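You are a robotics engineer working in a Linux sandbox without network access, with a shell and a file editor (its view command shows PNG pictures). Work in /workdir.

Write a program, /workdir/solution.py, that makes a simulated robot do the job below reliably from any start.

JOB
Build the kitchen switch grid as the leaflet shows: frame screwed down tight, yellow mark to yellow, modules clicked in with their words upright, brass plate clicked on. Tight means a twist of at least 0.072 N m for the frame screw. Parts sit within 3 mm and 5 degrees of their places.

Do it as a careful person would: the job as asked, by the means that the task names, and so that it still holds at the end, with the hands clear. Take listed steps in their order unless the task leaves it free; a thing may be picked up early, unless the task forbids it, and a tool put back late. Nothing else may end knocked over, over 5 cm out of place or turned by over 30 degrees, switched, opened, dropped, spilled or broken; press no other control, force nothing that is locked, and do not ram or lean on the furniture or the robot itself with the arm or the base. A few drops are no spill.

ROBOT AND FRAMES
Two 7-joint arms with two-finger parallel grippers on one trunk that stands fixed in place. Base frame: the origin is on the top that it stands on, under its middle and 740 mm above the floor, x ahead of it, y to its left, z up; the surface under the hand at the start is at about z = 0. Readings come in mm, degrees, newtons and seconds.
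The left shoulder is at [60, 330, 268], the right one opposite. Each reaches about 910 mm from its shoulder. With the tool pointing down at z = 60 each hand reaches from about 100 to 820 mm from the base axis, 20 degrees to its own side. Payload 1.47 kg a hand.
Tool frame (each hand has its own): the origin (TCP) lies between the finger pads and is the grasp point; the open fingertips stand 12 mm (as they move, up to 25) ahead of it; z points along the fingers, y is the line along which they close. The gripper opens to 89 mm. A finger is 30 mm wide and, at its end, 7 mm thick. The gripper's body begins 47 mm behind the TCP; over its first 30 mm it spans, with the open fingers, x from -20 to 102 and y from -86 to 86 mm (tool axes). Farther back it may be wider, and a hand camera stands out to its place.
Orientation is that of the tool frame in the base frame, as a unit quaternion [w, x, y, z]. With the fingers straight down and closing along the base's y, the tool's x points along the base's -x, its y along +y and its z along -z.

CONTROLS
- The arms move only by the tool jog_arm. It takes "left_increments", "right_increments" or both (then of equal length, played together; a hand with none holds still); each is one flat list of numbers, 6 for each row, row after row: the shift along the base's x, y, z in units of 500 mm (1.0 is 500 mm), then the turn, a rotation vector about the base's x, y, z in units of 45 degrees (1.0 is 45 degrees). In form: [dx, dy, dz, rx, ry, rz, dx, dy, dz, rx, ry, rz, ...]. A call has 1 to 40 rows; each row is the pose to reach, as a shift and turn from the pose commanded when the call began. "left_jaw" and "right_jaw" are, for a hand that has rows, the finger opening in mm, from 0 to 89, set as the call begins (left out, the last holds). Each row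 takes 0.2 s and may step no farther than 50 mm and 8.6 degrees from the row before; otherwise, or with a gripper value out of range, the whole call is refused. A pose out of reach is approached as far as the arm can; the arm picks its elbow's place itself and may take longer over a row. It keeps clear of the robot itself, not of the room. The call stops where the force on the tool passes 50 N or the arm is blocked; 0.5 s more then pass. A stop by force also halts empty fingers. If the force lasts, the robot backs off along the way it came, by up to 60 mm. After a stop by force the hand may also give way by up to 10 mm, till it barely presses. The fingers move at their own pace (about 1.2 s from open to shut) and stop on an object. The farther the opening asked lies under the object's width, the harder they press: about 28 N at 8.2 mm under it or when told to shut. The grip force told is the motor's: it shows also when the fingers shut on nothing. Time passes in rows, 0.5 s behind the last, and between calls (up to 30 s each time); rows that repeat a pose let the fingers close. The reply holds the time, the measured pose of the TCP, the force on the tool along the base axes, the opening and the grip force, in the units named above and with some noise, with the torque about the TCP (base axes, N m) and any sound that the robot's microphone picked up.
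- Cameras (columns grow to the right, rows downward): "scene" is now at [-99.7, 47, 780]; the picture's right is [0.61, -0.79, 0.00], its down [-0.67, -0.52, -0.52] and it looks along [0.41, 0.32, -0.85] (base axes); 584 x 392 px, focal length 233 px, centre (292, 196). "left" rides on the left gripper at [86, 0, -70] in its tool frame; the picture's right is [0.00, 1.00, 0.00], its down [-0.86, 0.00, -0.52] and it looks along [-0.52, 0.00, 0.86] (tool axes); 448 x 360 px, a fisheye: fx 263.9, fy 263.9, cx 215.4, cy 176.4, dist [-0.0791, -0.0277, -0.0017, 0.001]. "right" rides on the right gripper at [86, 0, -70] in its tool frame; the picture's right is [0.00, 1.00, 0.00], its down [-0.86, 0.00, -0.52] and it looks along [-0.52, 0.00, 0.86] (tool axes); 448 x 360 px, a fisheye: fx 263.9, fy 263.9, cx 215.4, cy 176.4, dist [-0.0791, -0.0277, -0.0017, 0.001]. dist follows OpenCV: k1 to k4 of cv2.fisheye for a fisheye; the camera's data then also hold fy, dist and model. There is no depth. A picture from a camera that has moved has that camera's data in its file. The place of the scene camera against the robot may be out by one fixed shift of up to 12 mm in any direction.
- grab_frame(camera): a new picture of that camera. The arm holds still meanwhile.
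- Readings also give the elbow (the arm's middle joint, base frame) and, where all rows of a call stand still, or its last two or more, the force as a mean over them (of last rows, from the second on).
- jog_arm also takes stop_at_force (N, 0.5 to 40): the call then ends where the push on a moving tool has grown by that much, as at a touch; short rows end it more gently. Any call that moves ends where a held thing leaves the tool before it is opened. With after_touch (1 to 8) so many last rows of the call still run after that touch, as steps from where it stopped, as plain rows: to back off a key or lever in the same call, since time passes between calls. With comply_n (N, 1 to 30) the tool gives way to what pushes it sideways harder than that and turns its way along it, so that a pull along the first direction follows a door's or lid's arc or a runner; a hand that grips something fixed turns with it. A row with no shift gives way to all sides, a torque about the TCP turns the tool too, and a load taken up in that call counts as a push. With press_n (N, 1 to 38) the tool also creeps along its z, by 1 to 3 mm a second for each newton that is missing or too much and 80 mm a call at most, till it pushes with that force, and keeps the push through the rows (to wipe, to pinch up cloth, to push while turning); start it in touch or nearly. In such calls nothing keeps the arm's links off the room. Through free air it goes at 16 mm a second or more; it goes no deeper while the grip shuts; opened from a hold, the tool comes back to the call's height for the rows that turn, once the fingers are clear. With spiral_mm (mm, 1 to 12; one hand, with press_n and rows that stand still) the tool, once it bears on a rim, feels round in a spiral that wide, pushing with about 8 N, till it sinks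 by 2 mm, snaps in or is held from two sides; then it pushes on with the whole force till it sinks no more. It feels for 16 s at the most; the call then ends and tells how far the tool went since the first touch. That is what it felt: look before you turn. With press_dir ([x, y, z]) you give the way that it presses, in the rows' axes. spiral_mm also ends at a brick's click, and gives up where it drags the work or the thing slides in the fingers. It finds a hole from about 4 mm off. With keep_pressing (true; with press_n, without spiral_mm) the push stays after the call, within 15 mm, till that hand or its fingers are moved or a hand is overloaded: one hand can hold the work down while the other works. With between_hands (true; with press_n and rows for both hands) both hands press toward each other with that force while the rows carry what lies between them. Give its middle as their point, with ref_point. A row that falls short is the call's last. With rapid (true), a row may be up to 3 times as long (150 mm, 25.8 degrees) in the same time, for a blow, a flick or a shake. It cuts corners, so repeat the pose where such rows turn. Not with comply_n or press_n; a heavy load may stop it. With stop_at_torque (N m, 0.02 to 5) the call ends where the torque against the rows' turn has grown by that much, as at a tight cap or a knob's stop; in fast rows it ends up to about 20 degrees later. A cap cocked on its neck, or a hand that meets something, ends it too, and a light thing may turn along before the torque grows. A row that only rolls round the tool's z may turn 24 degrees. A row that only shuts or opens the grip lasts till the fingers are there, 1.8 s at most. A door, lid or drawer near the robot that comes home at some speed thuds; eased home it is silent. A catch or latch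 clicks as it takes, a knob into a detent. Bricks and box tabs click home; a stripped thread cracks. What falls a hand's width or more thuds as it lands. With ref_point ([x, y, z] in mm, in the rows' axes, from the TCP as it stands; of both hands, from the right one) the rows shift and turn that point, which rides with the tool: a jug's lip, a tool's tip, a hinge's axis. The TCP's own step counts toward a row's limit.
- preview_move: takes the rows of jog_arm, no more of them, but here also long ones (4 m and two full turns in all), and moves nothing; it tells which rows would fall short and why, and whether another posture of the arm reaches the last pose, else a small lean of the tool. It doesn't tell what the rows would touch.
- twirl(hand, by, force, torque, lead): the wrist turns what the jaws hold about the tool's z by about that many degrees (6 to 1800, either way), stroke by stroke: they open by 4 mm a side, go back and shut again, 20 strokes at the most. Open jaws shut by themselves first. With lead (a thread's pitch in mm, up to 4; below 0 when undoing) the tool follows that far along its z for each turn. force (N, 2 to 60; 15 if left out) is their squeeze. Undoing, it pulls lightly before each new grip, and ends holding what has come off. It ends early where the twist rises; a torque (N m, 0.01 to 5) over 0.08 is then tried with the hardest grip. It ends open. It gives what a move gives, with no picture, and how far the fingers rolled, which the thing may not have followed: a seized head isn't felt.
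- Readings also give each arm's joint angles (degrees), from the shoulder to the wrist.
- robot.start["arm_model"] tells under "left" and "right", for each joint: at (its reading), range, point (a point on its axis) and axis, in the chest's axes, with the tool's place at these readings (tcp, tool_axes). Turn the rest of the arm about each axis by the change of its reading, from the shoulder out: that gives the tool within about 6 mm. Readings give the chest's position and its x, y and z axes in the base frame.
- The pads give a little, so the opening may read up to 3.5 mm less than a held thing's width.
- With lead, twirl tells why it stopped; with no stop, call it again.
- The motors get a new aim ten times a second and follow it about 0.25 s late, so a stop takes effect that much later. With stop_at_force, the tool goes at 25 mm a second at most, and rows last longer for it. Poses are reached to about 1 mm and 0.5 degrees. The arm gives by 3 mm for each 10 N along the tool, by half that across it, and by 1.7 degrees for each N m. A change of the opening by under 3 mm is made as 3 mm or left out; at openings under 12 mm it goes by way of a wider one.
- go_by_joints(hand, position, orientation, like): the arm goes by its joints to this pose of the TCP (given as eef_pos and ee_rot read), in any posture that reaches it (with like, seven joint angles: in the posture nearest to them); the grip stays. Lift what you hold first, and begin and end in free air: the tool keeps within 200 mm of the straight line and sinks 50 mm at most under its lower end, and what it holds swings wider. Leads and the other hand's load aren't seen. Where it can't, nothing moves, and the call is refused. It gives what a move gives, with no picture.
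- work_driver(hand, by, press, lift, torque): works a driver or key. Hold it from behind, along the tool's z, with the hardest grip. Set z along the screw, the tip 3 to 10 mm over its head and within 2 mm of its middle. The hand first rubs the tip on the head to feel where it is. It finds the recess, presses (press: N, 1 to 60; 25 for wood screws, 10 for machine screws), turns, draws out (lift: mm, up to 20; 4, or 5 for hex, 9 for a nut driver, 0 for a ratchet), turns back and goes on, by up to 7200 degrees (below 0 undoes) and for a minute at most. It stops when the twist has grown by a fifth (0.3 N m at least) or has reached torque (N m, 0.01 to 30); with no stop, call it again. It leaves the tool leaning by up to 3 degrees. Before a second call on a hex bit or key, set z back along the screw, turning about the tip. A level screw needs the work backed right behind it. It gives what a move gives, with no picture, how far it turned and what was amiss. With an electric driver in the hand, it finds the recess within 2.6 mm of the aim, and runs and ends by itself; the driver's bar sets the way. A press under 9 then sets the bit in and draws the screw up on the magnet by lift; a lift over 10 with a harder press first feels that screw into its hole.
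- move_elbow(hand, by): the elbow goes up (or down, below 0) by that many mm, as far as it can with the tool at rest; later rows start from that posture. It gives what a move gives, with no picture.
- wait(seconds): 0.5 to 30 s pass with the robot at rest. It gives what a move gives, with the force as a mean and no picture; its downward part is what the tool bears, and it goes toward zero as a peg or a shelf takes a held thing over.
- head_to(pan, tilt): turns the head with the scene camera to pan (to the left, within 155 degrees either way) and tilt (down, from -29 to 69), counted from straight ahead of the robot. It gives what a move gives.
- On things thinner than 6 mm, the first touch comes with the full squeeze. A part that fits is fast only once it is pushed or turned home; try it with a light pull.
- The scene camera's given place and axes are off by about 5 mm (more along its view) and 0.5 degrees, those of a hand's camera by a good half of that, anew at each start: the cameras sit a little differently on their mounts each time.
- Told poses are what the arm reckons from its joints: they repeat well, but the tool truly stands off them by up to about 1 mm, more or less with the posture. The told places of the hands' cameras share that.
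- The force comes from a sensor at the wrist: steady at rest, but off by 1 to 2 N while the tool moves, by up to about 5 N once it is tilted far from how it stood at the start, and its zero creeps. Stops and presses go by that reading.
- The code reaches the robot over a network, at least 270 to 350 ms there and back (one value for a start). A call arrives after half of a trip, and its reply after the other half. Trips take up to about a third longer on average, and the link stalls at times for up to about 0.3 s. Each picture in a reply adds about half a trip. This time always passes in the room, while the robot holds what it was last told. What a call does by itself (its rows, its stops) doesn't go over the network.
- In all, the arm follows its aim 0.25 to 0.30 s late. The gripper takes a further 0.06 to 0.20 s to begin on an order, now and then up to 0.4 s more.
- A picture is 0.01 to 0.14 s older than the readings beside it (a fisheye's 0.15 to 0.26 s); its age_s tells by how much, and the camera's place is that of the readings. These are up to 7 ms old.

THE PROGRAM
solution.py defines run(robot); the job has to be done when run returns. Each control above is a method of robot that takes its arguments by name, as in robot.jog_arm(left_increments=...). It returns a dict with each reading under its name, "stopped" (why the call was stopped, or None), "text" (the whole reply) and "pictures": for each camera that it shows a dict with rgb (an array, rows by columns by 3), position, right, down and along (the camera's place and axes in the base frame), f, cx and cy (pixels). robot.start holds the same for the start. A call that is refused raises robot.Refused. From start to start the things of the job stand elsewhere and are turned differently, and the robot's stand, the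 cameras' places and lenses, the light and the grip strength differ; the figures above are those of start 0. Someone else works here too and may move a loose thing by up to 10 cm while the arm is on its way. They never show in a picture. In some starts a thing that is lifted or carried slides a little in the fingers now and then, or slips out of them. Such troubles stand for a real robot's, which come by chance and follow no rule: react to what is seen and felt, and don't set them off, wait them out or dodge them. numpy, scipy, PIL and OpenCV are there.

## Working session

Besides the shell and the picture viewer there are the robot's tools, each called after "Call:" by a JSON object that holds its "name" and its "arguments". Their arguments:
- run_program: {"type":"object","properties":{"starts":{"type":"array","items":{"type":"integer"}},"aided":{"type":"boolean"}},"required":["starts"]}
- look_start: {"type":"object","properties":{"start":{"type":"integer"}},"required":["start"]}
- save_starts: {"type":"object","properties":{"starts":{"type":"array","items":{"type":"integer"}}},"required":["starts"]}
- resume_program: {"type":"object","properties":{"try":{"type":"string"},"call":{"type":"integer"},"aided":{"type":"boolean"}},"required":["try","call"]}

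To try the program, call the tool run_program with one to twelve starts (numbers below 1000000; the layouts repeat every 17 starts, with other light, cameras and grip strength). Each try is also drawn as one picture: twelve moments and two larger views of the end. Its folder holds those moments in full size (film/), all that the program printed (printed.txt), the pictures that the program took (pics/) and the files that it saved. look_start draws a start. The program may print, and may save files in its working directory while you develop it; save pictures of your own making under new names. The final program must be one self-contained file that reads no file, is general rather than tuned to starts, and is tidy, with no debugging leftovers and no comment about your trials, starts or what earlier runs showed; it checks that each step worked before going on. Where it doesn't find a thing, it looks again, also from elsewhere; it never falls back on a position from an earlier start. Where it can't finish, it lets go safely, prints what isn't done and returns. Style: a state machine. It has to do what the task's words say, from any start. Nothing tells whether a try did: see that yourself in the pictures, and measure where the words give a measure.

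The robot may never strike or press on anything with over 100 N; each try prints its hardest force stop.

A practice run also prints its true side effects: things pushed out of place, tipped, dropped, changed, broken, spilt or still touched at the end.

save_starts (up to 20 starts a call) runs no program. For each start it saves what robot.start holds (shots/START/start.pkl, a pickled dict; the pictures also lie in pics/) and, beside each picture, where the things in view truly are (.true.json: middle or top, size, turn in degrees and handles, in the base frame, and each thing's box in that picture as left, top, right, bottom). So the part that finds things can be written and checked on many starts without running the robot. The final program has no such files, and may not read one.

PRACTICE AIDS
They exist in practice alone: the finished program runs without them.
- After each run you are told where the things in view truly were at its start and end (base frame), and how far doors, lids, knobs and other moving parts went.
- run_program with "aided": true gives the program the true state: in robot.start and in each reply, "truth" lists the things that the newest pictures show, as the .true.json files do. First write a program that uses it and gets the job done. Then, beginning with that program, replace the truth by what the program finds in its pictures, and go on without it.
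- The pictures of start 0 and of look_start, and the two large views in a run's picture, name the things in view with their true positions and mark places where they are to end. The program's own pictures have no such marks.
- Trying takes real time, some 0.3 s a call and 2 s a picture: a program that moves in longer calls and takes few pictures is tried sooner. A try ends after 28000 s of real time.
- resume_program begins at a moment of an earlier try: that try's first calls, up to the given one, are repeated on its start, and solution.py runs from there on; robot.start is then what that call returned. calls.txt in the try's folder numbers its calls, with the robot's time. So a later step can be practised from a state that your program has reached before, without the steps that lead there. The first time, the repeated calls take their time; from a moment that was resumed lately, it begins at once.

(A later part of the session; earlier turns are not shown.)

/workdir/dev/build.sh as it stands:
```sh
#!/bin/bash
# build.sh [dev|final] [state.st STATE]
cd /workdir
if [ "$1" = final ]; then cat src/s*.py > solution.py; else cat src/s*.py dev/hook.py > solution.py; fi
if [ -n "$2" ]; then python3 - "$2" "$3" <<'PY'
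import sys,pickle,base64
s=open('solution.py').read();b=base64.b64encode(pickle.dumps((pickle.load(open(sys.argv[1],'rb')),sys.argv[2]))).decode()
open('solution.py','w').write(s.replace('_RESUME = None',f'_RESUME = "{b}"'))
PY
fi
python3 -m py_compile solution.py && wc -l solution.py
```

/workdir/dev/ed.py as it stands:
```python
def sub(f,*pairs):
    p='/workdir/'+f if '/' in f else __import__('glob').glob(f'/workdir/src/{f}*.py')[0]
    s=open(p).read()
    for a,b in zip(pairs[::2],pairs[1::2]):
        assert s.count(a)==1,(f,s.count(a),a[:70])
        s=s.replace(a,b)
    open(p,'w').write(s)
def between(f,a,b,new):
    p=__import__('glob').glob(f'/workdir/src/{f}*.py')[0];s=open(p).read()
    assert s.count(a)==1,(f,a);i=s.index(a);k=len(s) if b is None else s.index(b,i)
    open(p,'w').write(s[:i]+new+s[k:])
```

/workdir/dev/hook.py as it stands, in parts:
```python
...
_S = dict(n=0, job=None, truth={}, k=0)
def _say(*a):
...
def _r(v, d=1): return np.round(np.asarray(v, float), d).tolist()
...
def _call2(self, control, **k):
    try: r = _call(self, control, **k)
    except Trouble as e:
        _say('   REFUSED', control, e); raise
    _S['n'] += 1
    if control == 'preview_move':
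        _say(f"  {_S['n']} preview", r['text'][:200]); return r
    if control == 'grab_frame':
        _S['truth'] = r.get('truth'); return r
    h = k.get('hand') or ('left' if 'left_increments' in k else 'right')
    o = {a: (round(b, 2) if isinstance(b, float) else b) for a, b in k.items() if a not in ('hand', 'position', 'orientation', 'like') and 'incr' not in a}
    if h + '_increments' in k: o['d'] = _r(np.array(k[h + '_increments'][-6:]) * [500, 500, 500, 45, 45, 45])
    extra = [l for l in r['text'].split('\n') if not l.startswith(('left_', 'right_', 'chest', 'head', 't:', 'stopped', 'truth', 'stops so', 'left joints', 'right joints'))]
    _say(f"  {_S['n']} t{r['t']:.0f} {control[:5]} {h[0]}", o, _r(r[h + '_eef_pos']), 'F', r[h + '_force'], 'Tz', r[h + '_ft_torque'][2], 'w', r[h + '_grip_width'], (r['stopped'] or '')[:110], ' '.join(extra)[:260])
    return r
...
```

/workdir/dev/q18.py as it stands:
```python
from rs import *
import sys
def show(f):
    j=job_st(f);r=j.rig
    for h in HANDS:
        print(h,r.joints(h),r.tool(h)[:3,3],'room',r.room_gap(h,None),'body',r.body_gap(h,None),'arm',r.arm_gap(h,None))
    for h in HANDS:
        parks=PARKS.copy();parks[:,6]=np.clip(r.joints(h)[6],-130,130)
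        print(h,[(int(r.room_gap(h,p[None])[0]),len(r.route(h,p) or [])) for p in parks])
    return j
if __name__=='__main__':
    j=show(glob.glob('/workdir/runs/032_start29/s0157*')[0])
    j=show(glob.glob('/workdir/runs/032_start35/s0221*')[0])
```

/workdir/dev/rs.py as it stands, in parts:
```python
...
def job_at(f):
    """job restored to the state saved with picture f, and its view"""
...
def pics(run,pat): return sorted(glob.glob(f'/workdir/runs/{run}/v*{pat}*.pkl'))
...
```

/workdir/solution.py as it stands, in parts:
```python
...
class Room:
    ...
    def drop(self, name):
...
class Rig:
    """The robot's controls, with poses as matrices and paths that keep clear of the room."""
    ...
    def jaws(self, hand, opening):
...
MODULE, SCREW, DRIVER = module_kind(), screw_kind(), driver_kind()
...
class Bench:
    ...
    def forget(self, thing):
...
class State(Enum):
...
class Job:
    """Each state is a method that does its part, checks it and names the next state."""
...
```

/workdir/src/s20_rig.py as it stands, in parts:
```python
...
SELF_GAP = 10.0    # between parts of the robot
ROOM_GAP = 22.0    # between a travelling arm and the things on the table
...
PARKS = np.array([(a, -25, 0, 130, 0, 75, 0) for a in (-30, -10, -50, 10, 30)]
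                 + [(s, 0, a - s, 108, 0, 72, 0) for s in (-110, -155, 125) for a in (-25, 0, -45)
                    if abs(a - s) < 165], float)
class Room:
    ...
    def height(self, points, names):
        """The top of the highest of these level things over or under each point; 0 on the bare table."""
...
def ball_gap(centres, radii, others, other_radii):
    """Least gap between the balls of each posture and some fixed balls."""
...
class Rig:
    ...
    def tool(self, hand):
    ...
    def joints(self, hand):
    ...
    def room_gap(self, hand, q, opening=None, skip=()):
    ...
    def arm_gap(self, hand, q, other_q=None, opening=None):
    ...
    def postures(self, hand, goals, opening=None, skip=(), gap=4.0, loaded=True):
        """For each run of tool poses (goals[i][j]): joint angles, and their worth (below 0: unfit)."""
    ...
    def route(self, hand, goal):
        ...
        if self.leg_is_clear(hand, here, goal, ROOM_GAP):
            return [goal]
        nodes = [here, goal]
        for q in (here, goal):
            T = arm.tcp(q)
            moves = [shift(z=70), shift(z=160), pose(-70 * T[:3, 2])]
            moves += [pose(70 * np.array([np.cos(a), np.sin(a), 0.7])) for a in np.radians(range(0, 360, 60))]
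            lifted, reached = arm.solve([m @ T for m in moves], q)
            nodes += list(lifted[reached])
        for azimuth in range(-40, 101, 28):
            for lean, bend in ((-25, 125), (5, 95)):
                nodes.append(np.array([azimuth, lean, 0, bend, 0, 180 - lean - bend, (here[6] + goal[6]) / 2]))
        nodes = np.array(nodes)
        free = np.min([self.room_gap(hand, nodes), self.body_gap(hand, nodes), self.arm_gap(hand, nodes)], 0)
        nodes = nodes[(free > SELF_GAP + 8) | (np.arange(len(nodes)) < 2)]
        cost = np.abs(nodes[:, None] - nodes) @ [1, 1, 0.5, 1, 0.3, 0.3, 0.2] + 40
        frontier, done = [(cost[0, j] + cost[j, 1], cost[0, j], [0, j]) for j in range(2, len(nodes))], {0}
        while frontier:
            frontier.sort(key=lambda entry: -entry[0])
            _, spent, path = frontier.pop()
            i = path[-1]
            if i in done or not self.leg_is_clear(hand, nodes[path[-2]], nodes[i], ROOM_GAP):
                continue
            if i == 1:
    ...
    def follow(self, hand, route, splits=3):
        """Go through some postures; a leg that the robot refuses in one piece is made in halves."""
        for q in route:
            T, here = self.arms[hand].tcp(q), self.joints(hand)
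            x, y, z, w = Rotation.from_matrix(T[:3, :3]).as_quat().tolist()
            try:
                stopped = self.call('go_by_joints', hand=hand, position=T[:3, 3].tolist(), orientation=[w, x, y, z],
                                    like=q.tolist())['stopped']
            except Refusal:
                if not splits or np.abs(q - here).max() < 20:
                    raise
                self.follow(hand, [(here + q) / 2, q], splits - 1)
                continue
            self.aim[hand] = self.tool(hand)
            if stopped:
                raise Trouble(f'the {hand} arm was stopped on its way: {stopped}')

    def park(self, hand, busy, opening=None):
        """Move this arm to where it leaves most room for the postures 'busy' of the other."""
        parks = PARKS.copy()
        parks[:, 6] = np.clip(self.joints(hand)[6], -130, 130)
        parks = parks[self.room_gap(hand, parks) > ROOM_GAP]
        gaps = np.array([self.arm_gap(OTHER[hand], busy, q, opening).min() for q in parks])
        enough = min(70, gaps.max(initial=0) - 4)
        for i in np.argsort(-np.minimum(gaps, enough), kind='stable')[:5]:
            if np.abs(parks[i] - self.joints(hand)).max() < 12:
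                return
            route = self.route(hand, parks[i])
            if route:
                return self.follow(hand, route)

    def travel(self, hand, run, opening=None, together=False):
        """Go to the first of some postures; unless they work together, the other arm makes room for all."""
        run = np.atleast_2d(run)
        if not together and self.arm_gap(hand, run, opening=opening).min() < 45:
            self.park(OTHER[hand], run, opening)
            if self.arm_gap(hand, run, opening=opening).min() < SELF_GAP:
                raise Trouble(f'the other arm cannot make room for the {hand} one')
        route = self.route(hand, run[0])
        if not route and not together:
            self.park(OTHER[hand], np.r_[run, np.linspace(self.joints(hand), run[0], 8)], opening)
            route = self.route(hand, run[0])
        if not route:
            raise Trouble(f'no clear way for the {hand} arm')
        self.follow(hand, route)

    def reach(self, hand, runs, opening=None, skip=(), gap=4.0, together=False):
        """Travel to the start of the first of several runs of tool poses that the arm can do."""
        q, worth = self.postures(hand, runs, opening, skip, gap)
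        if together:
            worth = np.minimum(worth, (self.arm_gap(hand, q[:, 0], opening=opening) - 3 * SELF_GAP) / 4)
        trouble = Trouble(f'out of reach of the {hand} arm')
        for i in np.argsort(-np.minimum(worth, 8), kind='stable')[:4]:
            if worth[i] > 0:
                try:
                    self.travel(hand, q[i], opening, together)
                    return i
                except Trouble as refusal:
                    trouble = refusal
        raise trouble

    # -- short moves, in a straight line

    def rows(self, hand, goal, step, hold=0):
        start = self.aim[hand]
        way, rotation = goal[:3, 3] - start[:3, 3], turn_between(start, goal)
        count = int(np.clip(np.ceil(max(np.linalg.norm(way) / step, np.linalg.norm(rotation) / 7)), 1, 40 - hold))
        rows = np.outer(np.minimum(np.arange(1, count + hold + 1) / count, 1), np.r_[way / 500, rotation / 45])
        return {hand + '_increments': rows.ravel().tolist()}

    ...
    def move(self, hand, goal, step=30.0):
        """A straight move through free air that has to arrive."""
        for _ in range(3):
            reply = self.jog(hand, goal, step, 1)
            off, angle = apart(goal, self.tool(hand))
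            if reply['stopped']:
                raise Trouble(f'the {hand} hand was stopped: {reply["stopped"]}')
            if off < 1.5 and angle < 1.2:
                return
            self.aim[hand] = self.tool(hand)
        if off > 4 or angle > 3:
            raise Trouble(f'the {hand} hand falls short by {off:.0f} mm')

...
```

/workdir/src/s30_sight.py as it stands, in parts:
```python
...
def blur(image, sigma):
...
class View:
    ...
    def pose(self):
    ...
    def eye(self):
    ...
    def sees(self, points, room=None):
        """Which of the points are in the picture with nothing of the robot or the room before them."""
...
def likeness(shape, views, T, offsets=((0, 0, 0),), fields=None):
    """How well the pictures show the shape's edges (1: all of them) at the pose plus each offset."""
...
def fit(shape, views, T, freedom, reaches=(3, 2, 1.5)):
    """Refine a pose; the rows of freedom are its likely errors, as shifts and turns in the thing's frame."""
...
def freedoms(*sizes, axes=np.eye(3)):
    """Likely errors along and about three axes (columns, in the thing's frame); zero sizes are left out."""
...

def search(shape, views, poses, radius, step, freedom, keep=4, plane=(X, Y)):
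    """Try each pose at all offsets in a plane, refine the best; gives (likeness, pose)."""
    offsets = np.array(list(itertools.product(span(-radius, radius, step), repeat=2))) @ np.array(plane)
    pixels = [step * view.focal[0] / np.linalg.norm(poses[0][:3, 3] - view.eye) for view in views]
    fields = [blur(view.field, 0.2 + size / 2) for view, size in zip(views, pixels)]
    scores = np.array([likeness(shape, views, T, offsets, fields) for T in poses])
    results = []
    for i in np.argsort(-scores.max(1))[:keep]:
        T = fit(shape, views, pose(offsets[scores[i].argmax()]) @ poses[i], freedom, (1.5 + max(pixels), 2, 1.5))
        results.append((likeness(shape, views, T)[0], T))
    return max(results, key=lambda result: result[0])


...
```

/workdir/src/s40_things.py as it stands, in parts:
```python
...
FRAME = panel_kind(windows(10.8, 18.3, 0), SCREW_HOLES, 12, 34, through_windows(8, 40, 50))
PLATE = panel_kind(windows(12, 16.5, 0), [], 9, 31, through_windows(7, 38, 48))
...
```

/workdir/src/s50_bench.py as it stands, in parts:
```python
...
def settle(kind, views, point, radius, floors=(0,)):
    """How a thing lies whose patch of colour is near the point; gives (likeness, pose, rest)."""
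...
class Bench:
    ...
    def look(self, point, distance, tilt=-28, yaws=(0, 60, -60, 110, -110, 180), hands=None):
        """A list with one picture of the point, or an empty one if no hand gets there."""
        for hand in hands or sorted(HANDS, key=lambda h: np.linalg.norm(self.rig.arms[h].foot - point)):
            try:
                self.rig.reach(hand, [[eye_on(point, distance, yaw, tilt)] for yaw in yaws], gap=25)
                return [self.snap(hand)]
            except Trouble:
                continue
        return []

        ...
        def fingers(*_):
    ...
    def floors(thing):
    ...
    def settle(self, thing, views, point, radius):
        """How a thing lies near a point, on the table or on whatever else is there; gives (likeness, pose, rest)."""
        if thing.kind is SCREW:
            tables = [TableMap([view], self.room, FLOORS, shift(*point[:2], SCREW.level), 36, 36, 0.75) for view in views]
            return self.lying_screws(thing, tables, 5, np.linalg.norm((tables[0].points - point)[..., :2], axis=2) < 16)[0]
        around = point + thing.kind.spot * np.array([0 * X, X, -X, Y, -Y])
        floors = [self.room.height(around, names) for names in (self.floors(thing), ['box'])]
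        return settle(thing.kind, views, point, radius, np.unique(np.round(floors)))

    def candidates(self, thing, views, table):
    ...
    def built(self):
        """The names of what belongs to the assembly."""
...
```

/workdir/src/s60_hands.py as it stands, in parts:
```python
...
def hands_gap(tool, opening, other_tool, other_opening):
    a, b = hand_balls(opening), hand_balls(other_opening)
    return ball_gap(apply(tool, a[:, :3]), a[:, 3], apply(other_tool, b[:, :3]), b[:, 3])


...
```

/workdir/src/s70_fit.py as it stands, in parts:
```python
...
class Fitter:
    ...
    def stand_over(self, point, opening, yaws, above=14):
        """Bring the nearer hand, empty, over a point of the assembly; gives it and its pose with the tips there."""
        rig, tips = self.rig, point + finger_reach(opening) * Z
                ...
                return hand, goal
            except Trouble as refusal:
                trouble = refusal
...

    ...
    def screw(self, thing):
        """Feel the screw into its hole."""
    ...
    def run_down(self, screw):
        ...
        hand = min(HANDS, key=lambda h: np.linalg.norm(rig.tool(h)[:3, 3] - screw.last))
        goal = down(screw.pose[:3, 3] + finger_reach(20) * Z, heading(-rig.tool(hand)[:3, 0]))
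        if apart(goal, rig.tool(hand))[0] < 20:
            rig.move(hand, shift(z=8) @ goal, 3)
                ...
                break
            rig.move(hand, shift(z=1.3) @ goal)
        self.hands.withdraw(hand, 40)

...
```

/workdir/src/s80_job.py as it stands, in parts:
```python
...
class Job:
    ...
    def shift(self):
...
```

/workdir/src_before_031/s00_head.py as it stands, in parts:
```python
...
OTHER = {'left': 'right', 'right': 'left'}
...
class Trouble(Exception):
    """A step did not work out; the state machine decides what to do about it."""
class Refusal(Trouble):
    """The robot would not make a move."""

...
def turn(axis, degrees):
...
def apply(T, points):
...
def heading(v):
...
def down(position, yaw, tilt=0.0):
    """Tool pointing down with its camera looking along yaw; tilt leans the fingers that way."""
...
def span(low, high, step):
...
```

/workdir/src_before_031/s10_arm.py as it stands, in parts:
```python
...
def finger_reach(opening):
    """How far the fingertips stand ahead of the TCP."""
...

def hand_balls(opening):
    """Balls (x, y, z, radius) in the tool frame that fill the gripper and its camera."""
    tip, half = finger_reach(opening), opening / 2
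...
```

```bash
cd /workdir/dev && cat > q21.py <<'EOF'
from rs import *
def prop(b,thing,views,point,radius,P):
    kind=thing.kind
    under=np.array([(x,y,kind.bulk[0][0][2]) for x in span(-73,73,14.6) for y in span(-73,73,14.6)])
    names=b.floors(thing)+b.built()
    poses=[]
    for (tilt,way),yaw in itertools.product([(0,0)]+list(itertools.product(P['tilts'],range(0,360,P['way']))),range(0,180,P['yaw'])):
        T=shift(*point[:2])@turn(turn(Z,way)[:3,0],tilt)@turn(Z,yaw);pts=apply(T,under)
        poses.append(shift(z=(b.room.height(pts,names)-pts[:,2]).max())@T)
    step=P['step'];shape=kind.shape
    offsets = np.array(list(itertools.product(span(-radius, radius, step), repeat=2))) @ np.array((X,Y))
    pixels = [step * view.focal[0] / np.linalg.norm(poses[0][:3, 3] - view.eye) for view in views]
    fields = [blur(view.field, 0.2 + size / 2) for view, size in zip(views, pixels)]
    scores = np.array([likeness(shape, views, T, offsets, fields) for T in poses])
    res=[]
    for i in np.argsort(-scores.max(1))[:P['keep']]:
        T = fit(shape, views, pose(offsets[scores[i].argmax()]) @ poses[i], freedoms(5,5,10,8,8,5), P['re'])
        res.append((likeness(shape, views, T)[0], T))
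    return res
if __name__=='__main__':
  fs=pics('032_start18','find_brass')[:14]
  rng=np.random.default_rng(0)
  for P in eval(sys.argv[1]):
    P={**dict(tilts=(18,36),way=45,yaw=10,step=5,keep=10,re=(10,8,6,4,3,2,1.5)),**P};print(P)
    for f in fs:
        j,v=job_at(f);tr=[t for t in v.truth if 'brass' in t['name']]
        if not tr or not v.sees(np.array([tr[0]['centre']],float))[0]: continue
        c=np.array(tr[0]['centre']);t0=time.process_time()
        res=prop(j.bench,j.thing,[v],c+rng.normal(0,12,3),40,P);l,T=max(res,key=lambda r:r[0])
        print(f[-30:-20],np.array([r[0] for r in res]),apply(T,(0,0,-4.5))-c,round(np.degrees(np.arccos(T[2,2]))),tr[0].get('tilt'),round(time.process_time()-t0,1))
EOF
python3 q21.py "[{},dict(step=8)]"
```

```text
{'tilts': (18, 36), 'way': 45, 'yaw': 10, 'step': 5, 'keep': 10, 're': (10, 8, 6, 4, 3, 2, 1.5)}
rt18/v0515 [0.66 0.42 0.28 0.19 0.24 0.21 0.26 0.3  0.2  0.28] [-1.6  -0.63  3.43] 29 28 1.3
rt18/v0517 [0.65 0.24 0.65 0.24 0.36 0.65 0.17 0.29 0.27 0.2 ] [-0.27  0.13  0.34] 28 28 1.3
rt18/v0521 [ 0.    0.    0.    0.    0.2   0.06 -0.01  0.    0.    0.  ] [ 32.86 -11.62  28.83] 40 28 0.8
rt18/v0525 [0.2  0.18 0.2  0.32 0.22 0.16 0.15 0.2  0.18 0.19] [-16.65   2.48  11.15] 22 28 1.2
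rt18/v0527 [0.72 0.72 0.3  0.72 0.36 0.63 0.34 0.72 0.29 0.33] [-0.7   0.28  0.14] 28 28 1.6
rt18/v0529 [0.34 0.32 0.36 0.35 0.73 0.73 0.32 0.36 0.32 0.33] [-0.46  0.38  0.58] 29 28 1.4
rt18/v0531 [0.55 0.55 0.53 0.55 0.53 0.55 0.55 0.53 0.51 0.55] [45.13 56.32 28.62] 47 28 0.9
rt18/v0539 [0.6  0.59 0.23 0.23 0.3  0.2  0.27 0.61 0.24 0.61] [-1.    0.48  0.68] 28 28 1.3
{'tilts': (18, 36), 'way': 45, 'yaw': 10, 'step': 8, 'keep': 10, 're': (10, 8, 6, 4, 3, 2, 1.5)}
rt18/v0515 [0.66 0.2  0.25 0.26 0.39 0.21 0.27 0.39 0.66 0.3 ] [-1.33 -0.48  2.8 ] 29 28 0.9
rt18/v0517 [0.65 0.18 0.28 0.65 0.61 0.17 0.31 0.27 0.32 0.19] [-0.29  0.14  0.38] 28 28 0.9
rt18/v0521 [0.   0.   0.   0.   0.   0.   0.   0.44 0.   0.65] [-4.36  4.95  5.97] 29 28 0.5
rt18/v0525 [0.22 0.18 0.21 0.19 0.2  0.19 0.21 0.17 0.18 0.18] [ 45.76 -23.41  18.18] 35 28 0.8
rt18/v0527 [0.34 0.72 0.72 0.37 0.33 0.72 0.33 0.72 0.72 0.21] [-0.73  0.27 -0.04] 28 28 0.9
rt18/v0529 [0.35 0.35 0.3  0.3  0.31 0.32 0.32 0.28 0.33 0.3 ] [29.57 24.   41.17] 35 28 0.8
rt18/v0531 [0.56 0.6  0.56 0.54 0.55 0.55 0.57 0.57 0.57 0.55] [56.3  54.12 32.9 ] 47 28 0.6
rt18/v0539 [0.61 0.19 0.3  0.25 0.18 0.61 0.16 0.3  0.2  0.61] [-1.01  0.46  0.7 ] 28 28 0.8
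```

```bash
cd /workdir/dev && cat > e36.py <<'EOF'
from ed import *
sub('s00','''    """The robot would not make a move."""''','''    """A move cannot be made, though another one might."""''')
sub('s10','''def hand_balls(opening):
    """Balls (x, y, z, radius) in the tool frame that fill the gripper and its camera."""''',
'''def hand_balls(opening):
    """Balls (x, y, z, radius) in the tool frame that fill the gripper and its camera."""''')
sub('s20',
"""            nodes += list(lifted[reached])
""",
"""            nodes += list(lifted[reached]) + [q + change * joint for joint in np.eye(7)[[0, 1, 3]] for change in (-25, 25)]
        nodes += [np.where(np.arange(7) < first, a, b) for first in (1, 2, 4) for a, b in ((here, goal), (goal, here))]
""",
"""        nodes = nodes[(free > SELF_GAP + 8) | (np.arange(len(nodes)) < 2)]
""",
"""        within = (np.abs(nodes - arm.limits.mean(1)) < np.ptp(arm.limits, axis=1) / 2 - 4).all(1)
        nodes = nodes[(free > SELF_GAP + 8) & within | (np.arange(len(nodes)) < 2)]
""")
between('s20','    def park(self','    # -- short moves','''    def park(self, hand, busy, opening=None):
        """Move this arm to where it leaves most room for the postures 'busy' of the other; tells whether it could."""
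        parks = PARKS.copy()
        parks[:, 6] = np.clip(self.joints(hand)[6], -130, 130)
        parks = parks[self.room_gap(hand, parks) > ROOM_GAP]
        gaps = np.array([self.arm_gap(OTHER[hand], busy, q, opening).min() for q in parks])
        enough = min(70, gaps.max(initial=0) - 4)
        for i in np.argsort(-np.minimum(gaps, enough), kind='stable')[:8]:
            route = [] if np.abs(parks[i] - self.joints(hand)).max() < 12 else self.route(hand, parks[i])
            if route is not None:
                self.follow(hand, route)
                return True
        return False

    def make_room(self, hand, busy, opening):
        """Get the other arm out of this one's way; if it is hemmed in, this one lets it out first."""
        if not self.park(OTHER[hand], busy, opening) and self.park(hand, self.joints(OTHER[hand])):
            self.park(OTHER[hand], busy, opening)

    def travel(self, hand, run, opening=None, together=False):
        """Go to the first of some postures; unless they work together, the other arm makes room for all."""
        run = np.atleast_2d(run)
        if not together and self.arm_gap(hand, run, opening=opening).min() < 45:
            self.make_room(hand, run, opening)
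            if self.arm_gap(hand, run, opening=opening).min() < SELF_GAP:
                raise Refusal(f'the other arm cannot make room for the {hand} one')
        route = self.route(hand, run[0])
        if not route and not together:
            self.make_room(hand, np.r_[run, np.linspace(self.joints(hand), run[0], 8)], opening)
            route = self.route(hand, run[0])
        if not route and not together and self.park(hand, self.joints(OTHER[hand])):
            route = self.route(hand, run[0])
        if not route:
            raise Refusal(f'no clear way for the {hand} arm')
        self.follow(hand, route)

    def reach(self, hand, runs, opening=None, skip=(), gap=4.0, together=False):
        """Travel to the start of the first of several runs of tool poses that the arm can do."""
        q, worth = self.postures(hand, runs, opening, skip, gap)
        if together:
            worth = np.minimum(worth, (self.arm_gap(hand, q[:, 0], opening=opening) - 3 * SELF_GAP) / 4)
        trouble = Refusal(f'out of reach of the {hand} arm')
        for i in np.argsort(-np.minimum(worth, 8), kind='stable')[:4]:
            if worth[i] > 0:
                try:
                    self.travel(hand, q[i], opening, together)
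                    return i
                except Refusal as refusal:
                    trouble = refusal
        raise trouble

''')
sub('s20',"raise Trouble(f'the {hand} hand falls short by {off:.0f} mm')","raise Refusal(f'the {hand} hand falls short by {off:.0f} mm and {angle:.0f} degrees')")
sub('s30','def search(shape, views, poses, radius, step, freedom, keep=4, plane=(X, Y)):\n    """Try each pose at all offsets in a plane, refine the best; gives (likeness, pose)."""',
 'def search(shape, views, poses, radius, step, freedom, keep=4, plane=(X, Y), wider=()):\n    """Try each pose at all offsets in a plane, refine the best (first with wider reaches); gives (likeness, pose)."""',
 "        T = fit(shape, views, pose(offsets[scores[i].argmax()]) @ poses[i], freedom, (1.5 + max(pixels), 2, 1.5))\n",
 "        start = pose(offsets[scores[i].argmax()]) @ poses[i]\n        T = fit(shape, views, start, freedom, (*wider, 1.5 + max(pixels), 2, 1.5))\n")
sub('s50',"""            except Trouble:
                continue
        return []""","""            except Refusal:
                continue
        return []""",
"""        return settle(thing.kind, views, point, radius, np.unique(np.round(floors)))
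""",
"""        like, T, rest = settle(thing.kind, views, point, radius, np.unique(np.round(floors)))
        if thing.kind in (FRAME, PLATE) and thing.home is not None and like < 0.65:
            more, propped = self.propped(thing, views, point, radius)
            if more > like + 0.1:
                return more - 0.1, propped, rest
        return like, T, rest

    def propped(self, panel, views, point, radius):
        \"\"\"How the frame or the plate lies if it has fallen onto or against something; gives (likeness, pose).\"\"\"
        (low, high), poses = panel.kind.bulk[0], []
        under = list(itertools.product(np.linspace(low[0], high[0], 11), np.linspace(low[1], high[1], 11), [low[2]]))
        for tilt, way in [(0, 0), *itertools.product((16, 32, 48), range(0, 360, 45))]:
            for yaw in range(0, 180, 10):
                T = shift(*point[:2]) @ turn(turn(Z, way)[:3, 0], tilt) @ turn(Z, yaw)
                points = apply(T, under)
                depths = self.room.height(points, self.floors(panel) + self.built()) - points[:, 2]
                poses.append(shift(z=depths.max()) @ T)
        return search(panel.kind.shape, views, poses, radius, 5, freedoms(5, 5, 10, 8, 8, 5), 16, wider=(10, 8, 6))
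""")
sub('s60',"""    a, b = hand_balls(opening), hand_balls(other_opening)
    return ball_gap(apply(tool, a[:, :3]), a[:, 3], apply(other_tool, b[:, :3]), b[:, 3])
""",'''    """The gap between two hands; their bodies and cameras get a wider berth than their fingers."""
    (a, ra), (b, rb) = ((apply(T, balls[:, :3]), balls[:, 3] + 7 * (balls[:, 3] > 13))
                        for T, balls in ((tool, hand_balls(opening)), (other_tool, hand_balls(other_opening))))
    return ball_gap(a, ra, b, rb)
''',
"""            except Trouble:
                continue
            self.rig.jaws""","""            except Refusal:
                continue
            self.rig.jaws""")
sub('s70',"""        except Trouble:
            return []""","""        except Refusal:
            return []""","except Trouble as refusal:","except Refusal as refusal:",
"""        goal = down(screw.pose[:3, 3] + finger_reach(20) * Z, heading(-rig.tool(hand)[:3, 0]))
        if apart""","""
        def upright(position):
            return down(position, heading(-rig.tool(hand)[:3, 0]))

        goal = upright(screw.pose[:3, 3] + finger_reach(20) * Z)
        if apart""",
"            rig.move(hand, shift(z=1.3) @ goal)\n","            rig.move(hand, upright(goal[:3, 3] + 1.3 * Z))\n")
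EOF
python3 e36.py && ./build.sh dev && python3 q18.py && cat x1.py
```

```text
2132 solution.py
left [  -4.9   89.   105.6  107.3  -84.3  104.7 -175.5] [ 338.8 -107.   133.9] room [45.26] body [243.75] arm [218.32]
right [ -99.7    0.1   74.7  108.     0.1   72.  -121.2] [ 493.4 -532.1  282. ] room [214.] body [266.36] arm [218.32]
left [(276, 0), (274, 0), (276, 0), (242, 0), (239, 0), (232, 1), (192, 1), (263, 1), (232, 2), (192, 3), (263, 2), (232, 0), (192, 0)]
right [(249, 1), (235, 1), (276, 1), (235, 1), (208, 2), (214, 1), (112, 1), (263, 1), (214, 1), (112, 1), (263, 1), (214, 1), (112, 1)]
left [ 49.7 -10.   -1.3 120.1   2.3  68.2 -53.6] [340.6   0.8 276.3] room [32.63] body [258.09] arm [57.9]
right [  68.7  -28.9    0.6  155.   -30.6   44.6 -100.8] [241.8 -23.3 193.1] room [114.88] body [111.52] arm [57.9]
left [(117, 1), (97, 1), (117, 1), (89, 1), (62, 1), (104, 1), (72, 1), (104, 1), (104, 1), (72, 2), (104, 1), (104, 2), (72, 1)]
right [(280, 3), (238, 3), (280, 3), (233, 3), (238, 0), (218, 0), (110, 0), (267, 0), (218, 0), (110, 0), (267, 0), (218, 0), (110, 0)]
import pickle,glob,base64
C=pickle.load(open('cases.pk','rb'))
ST={}
for n in (12,15):
    p=pickle.load(open(f'/workdir/shots/{n}/start.pkl','rb'))['left_eef_pos']
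    ST[round(p[1])]=pickle.load(open(glob.glob(f'/workdir/runs/028_start{n}/s*pick_frame.st')[0],'rb'))
src=''.join(open(f).read() for f in sorted(glob.glob('/workdir/src/s*.py')))+open('hook.py').read()
src+=f'''
CASES={C!r}
ST=_pk.loads(_b64.b64decode("{base64.b64encode(pickle.dumps(ST)).decode()}"))
def run(robot):
    job=Job(robot);rig=job.rig;key=round(robot.start['left_eef_pos'][1]);aim=dict(rig.aim);_restore(job,ST[key]);rig.aim=aim
    _S['job'],_S['tag']=job,'x'
    hand='right' if key<200 else 'left'
    opt=Hands.options;Hands.options=lambda s,t,T,g,hands=None:opt(s,t,T,g,(hand,))
    Hands.leads_on=lambda *a:True
    job.hands.pick(job.things[5])
    def go(h,q):
        try:
            rig.follow(h,[np.array(q,float)]);return 'ok'
        except Trouble as t: return 'NO' if 'refused' in str(t) else 'stop'
    def trav(h,q):
        q=np.array(q,float);r=rig.route(h,q) or [q];out=[]
        for x in r:
            o=go(h,x)
            if o!='ok':
                a=rig.joints(h);o+=str([go(h,a+(x-a)*f) for f in (.25,.5,.75,1)])
            out.append(o)
        return ' '.join(out)
    def up(h,q,z): return rig.arms[h].solve([shift(z=z)@rig.arms[h].tcp(q)],q)[0][0]
    for name,h,a,b,o,w,ow in CASES:
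        if h!=hand or 's0573' in name: continue
        a,b=np.array(a),np.array(b);oh=OTHER[h]
        far=[-30,-25,0,130,0,75,0]
        print(name,'setup',trav(oh,far),trav(h,a))
        r=go(h,b);print(' alone direct',r)
        if r=='ok':
            print(' back',trav(h,a),'other',trav(oh,o));r=go(h,b);print(' direct',r)
        if r!='ok':
            for f in (.9,.75,.5,.25):
                r=go(h,a+(b-a)*f);print('  part',f,r)
                if r=='ok': print('  rest',go(h,b),'back',trav(h,a));break
            c=b.copy();c[6]=a[6];print('  no J7',go(h,c),'then',go(h,b),'back',trav(h,a))
            print('  raised',go(h,up(h,a,70)),go(h,up(h,b,70)),go(h,b),'w',rig.width(h))
'''
open('/workdir/solution.py','w').write(src)
```

```bash
cd /workdir/dev && cat > drop.py <<'EOF'


# ---- development: deliberate drops at random places of the carrying paths
_follow = Rig.follow
_D = dict(left={}, rng=None, busy=False)
_DROPS = DROPSPEC
def _follow2(self, hand, route, splits=3):
    job = _S['job']; t = job and job.thing
    if _D['rng'] is None: _D['rng'] = np.random.default_rng(int(self.robot.start['pictures']['left']['rgb'].sum()) if 'rgb' in self.robot.start['pictures']['left'] else 1)
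    if not t or t.hand != hand or _D['busy'] or not len(route): return _follow(self, hand, route, splits)
    rng = _D['rng']; left = _D['left'].setdefault(t.name, _DROPS.get(t.name, _DROPS.get('*', 0)))
    if left <= 0 or (t.grip.use == 'pass' and rng.random() < 0.5): return _follow(self, hand, route, splits)
    _D['left'][t.name] -= 1; _D['busy'] = True
    try:
        k = rng.integers(len(route)); _follow(self, hand, route[:k]); here = self.joints(hand)
        _follow(self, hand, [here + (route[k] - here) * rng.uniform(0.05, 1)])
    finally: _D['busy'] = False
    _say('## DROP', t.name, _r(apply(self.tool(hand) @ t.in_hand, (0, 0, t.kind.middle))))
    self.jaws(hand, t.grip.opening + 2); self.jaws(hand, 0)
    raise Trouble('DROP ' + t.name)
Rig.follow = _follow2
_gu = Job.give_up
def _give_up(self):
    t = self.thing; print('GAVE UP', t.name); _say('## GAVE UP', t.name)
    if t.kind is FRAME or t.hand: return _gu(self)
    t.done = True; t.home = None
    if t.kind is SCREW: self.tight.append(t)
    if t.rest is None: self.bench.forget(t)
    return State.NEXT
Job.give_up = _give_up
MOST_TROUBLES = 8
EOF
cat > build_drop.sh <<'EOF'
#!/bin/bash
# build_drop.sh "{'*':1}" [state.st STATE]
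cd /workdir; spec="$1"; shift; dev/build.sh dev "$@"; sed "s/DROPSPEC/$spec/" dev/drop.py >> solution.py; python3 -m py_compile solution.py
EOF
chmod +x build_drop.sh
python3 - <<'EOF'
from ed import *
sub('dev/hook.py',"""(r['stopped'] or '')[:110],""","""(r['stopped'] or '')[:110], *([_r(r[h + '_joint angles'], 0)] if control == 'twirl' else []),""")
EOF
./build_drop.sh "{'*':1,'frame':2,'brass plate':2}"
```

```text
2132 solution.py
```

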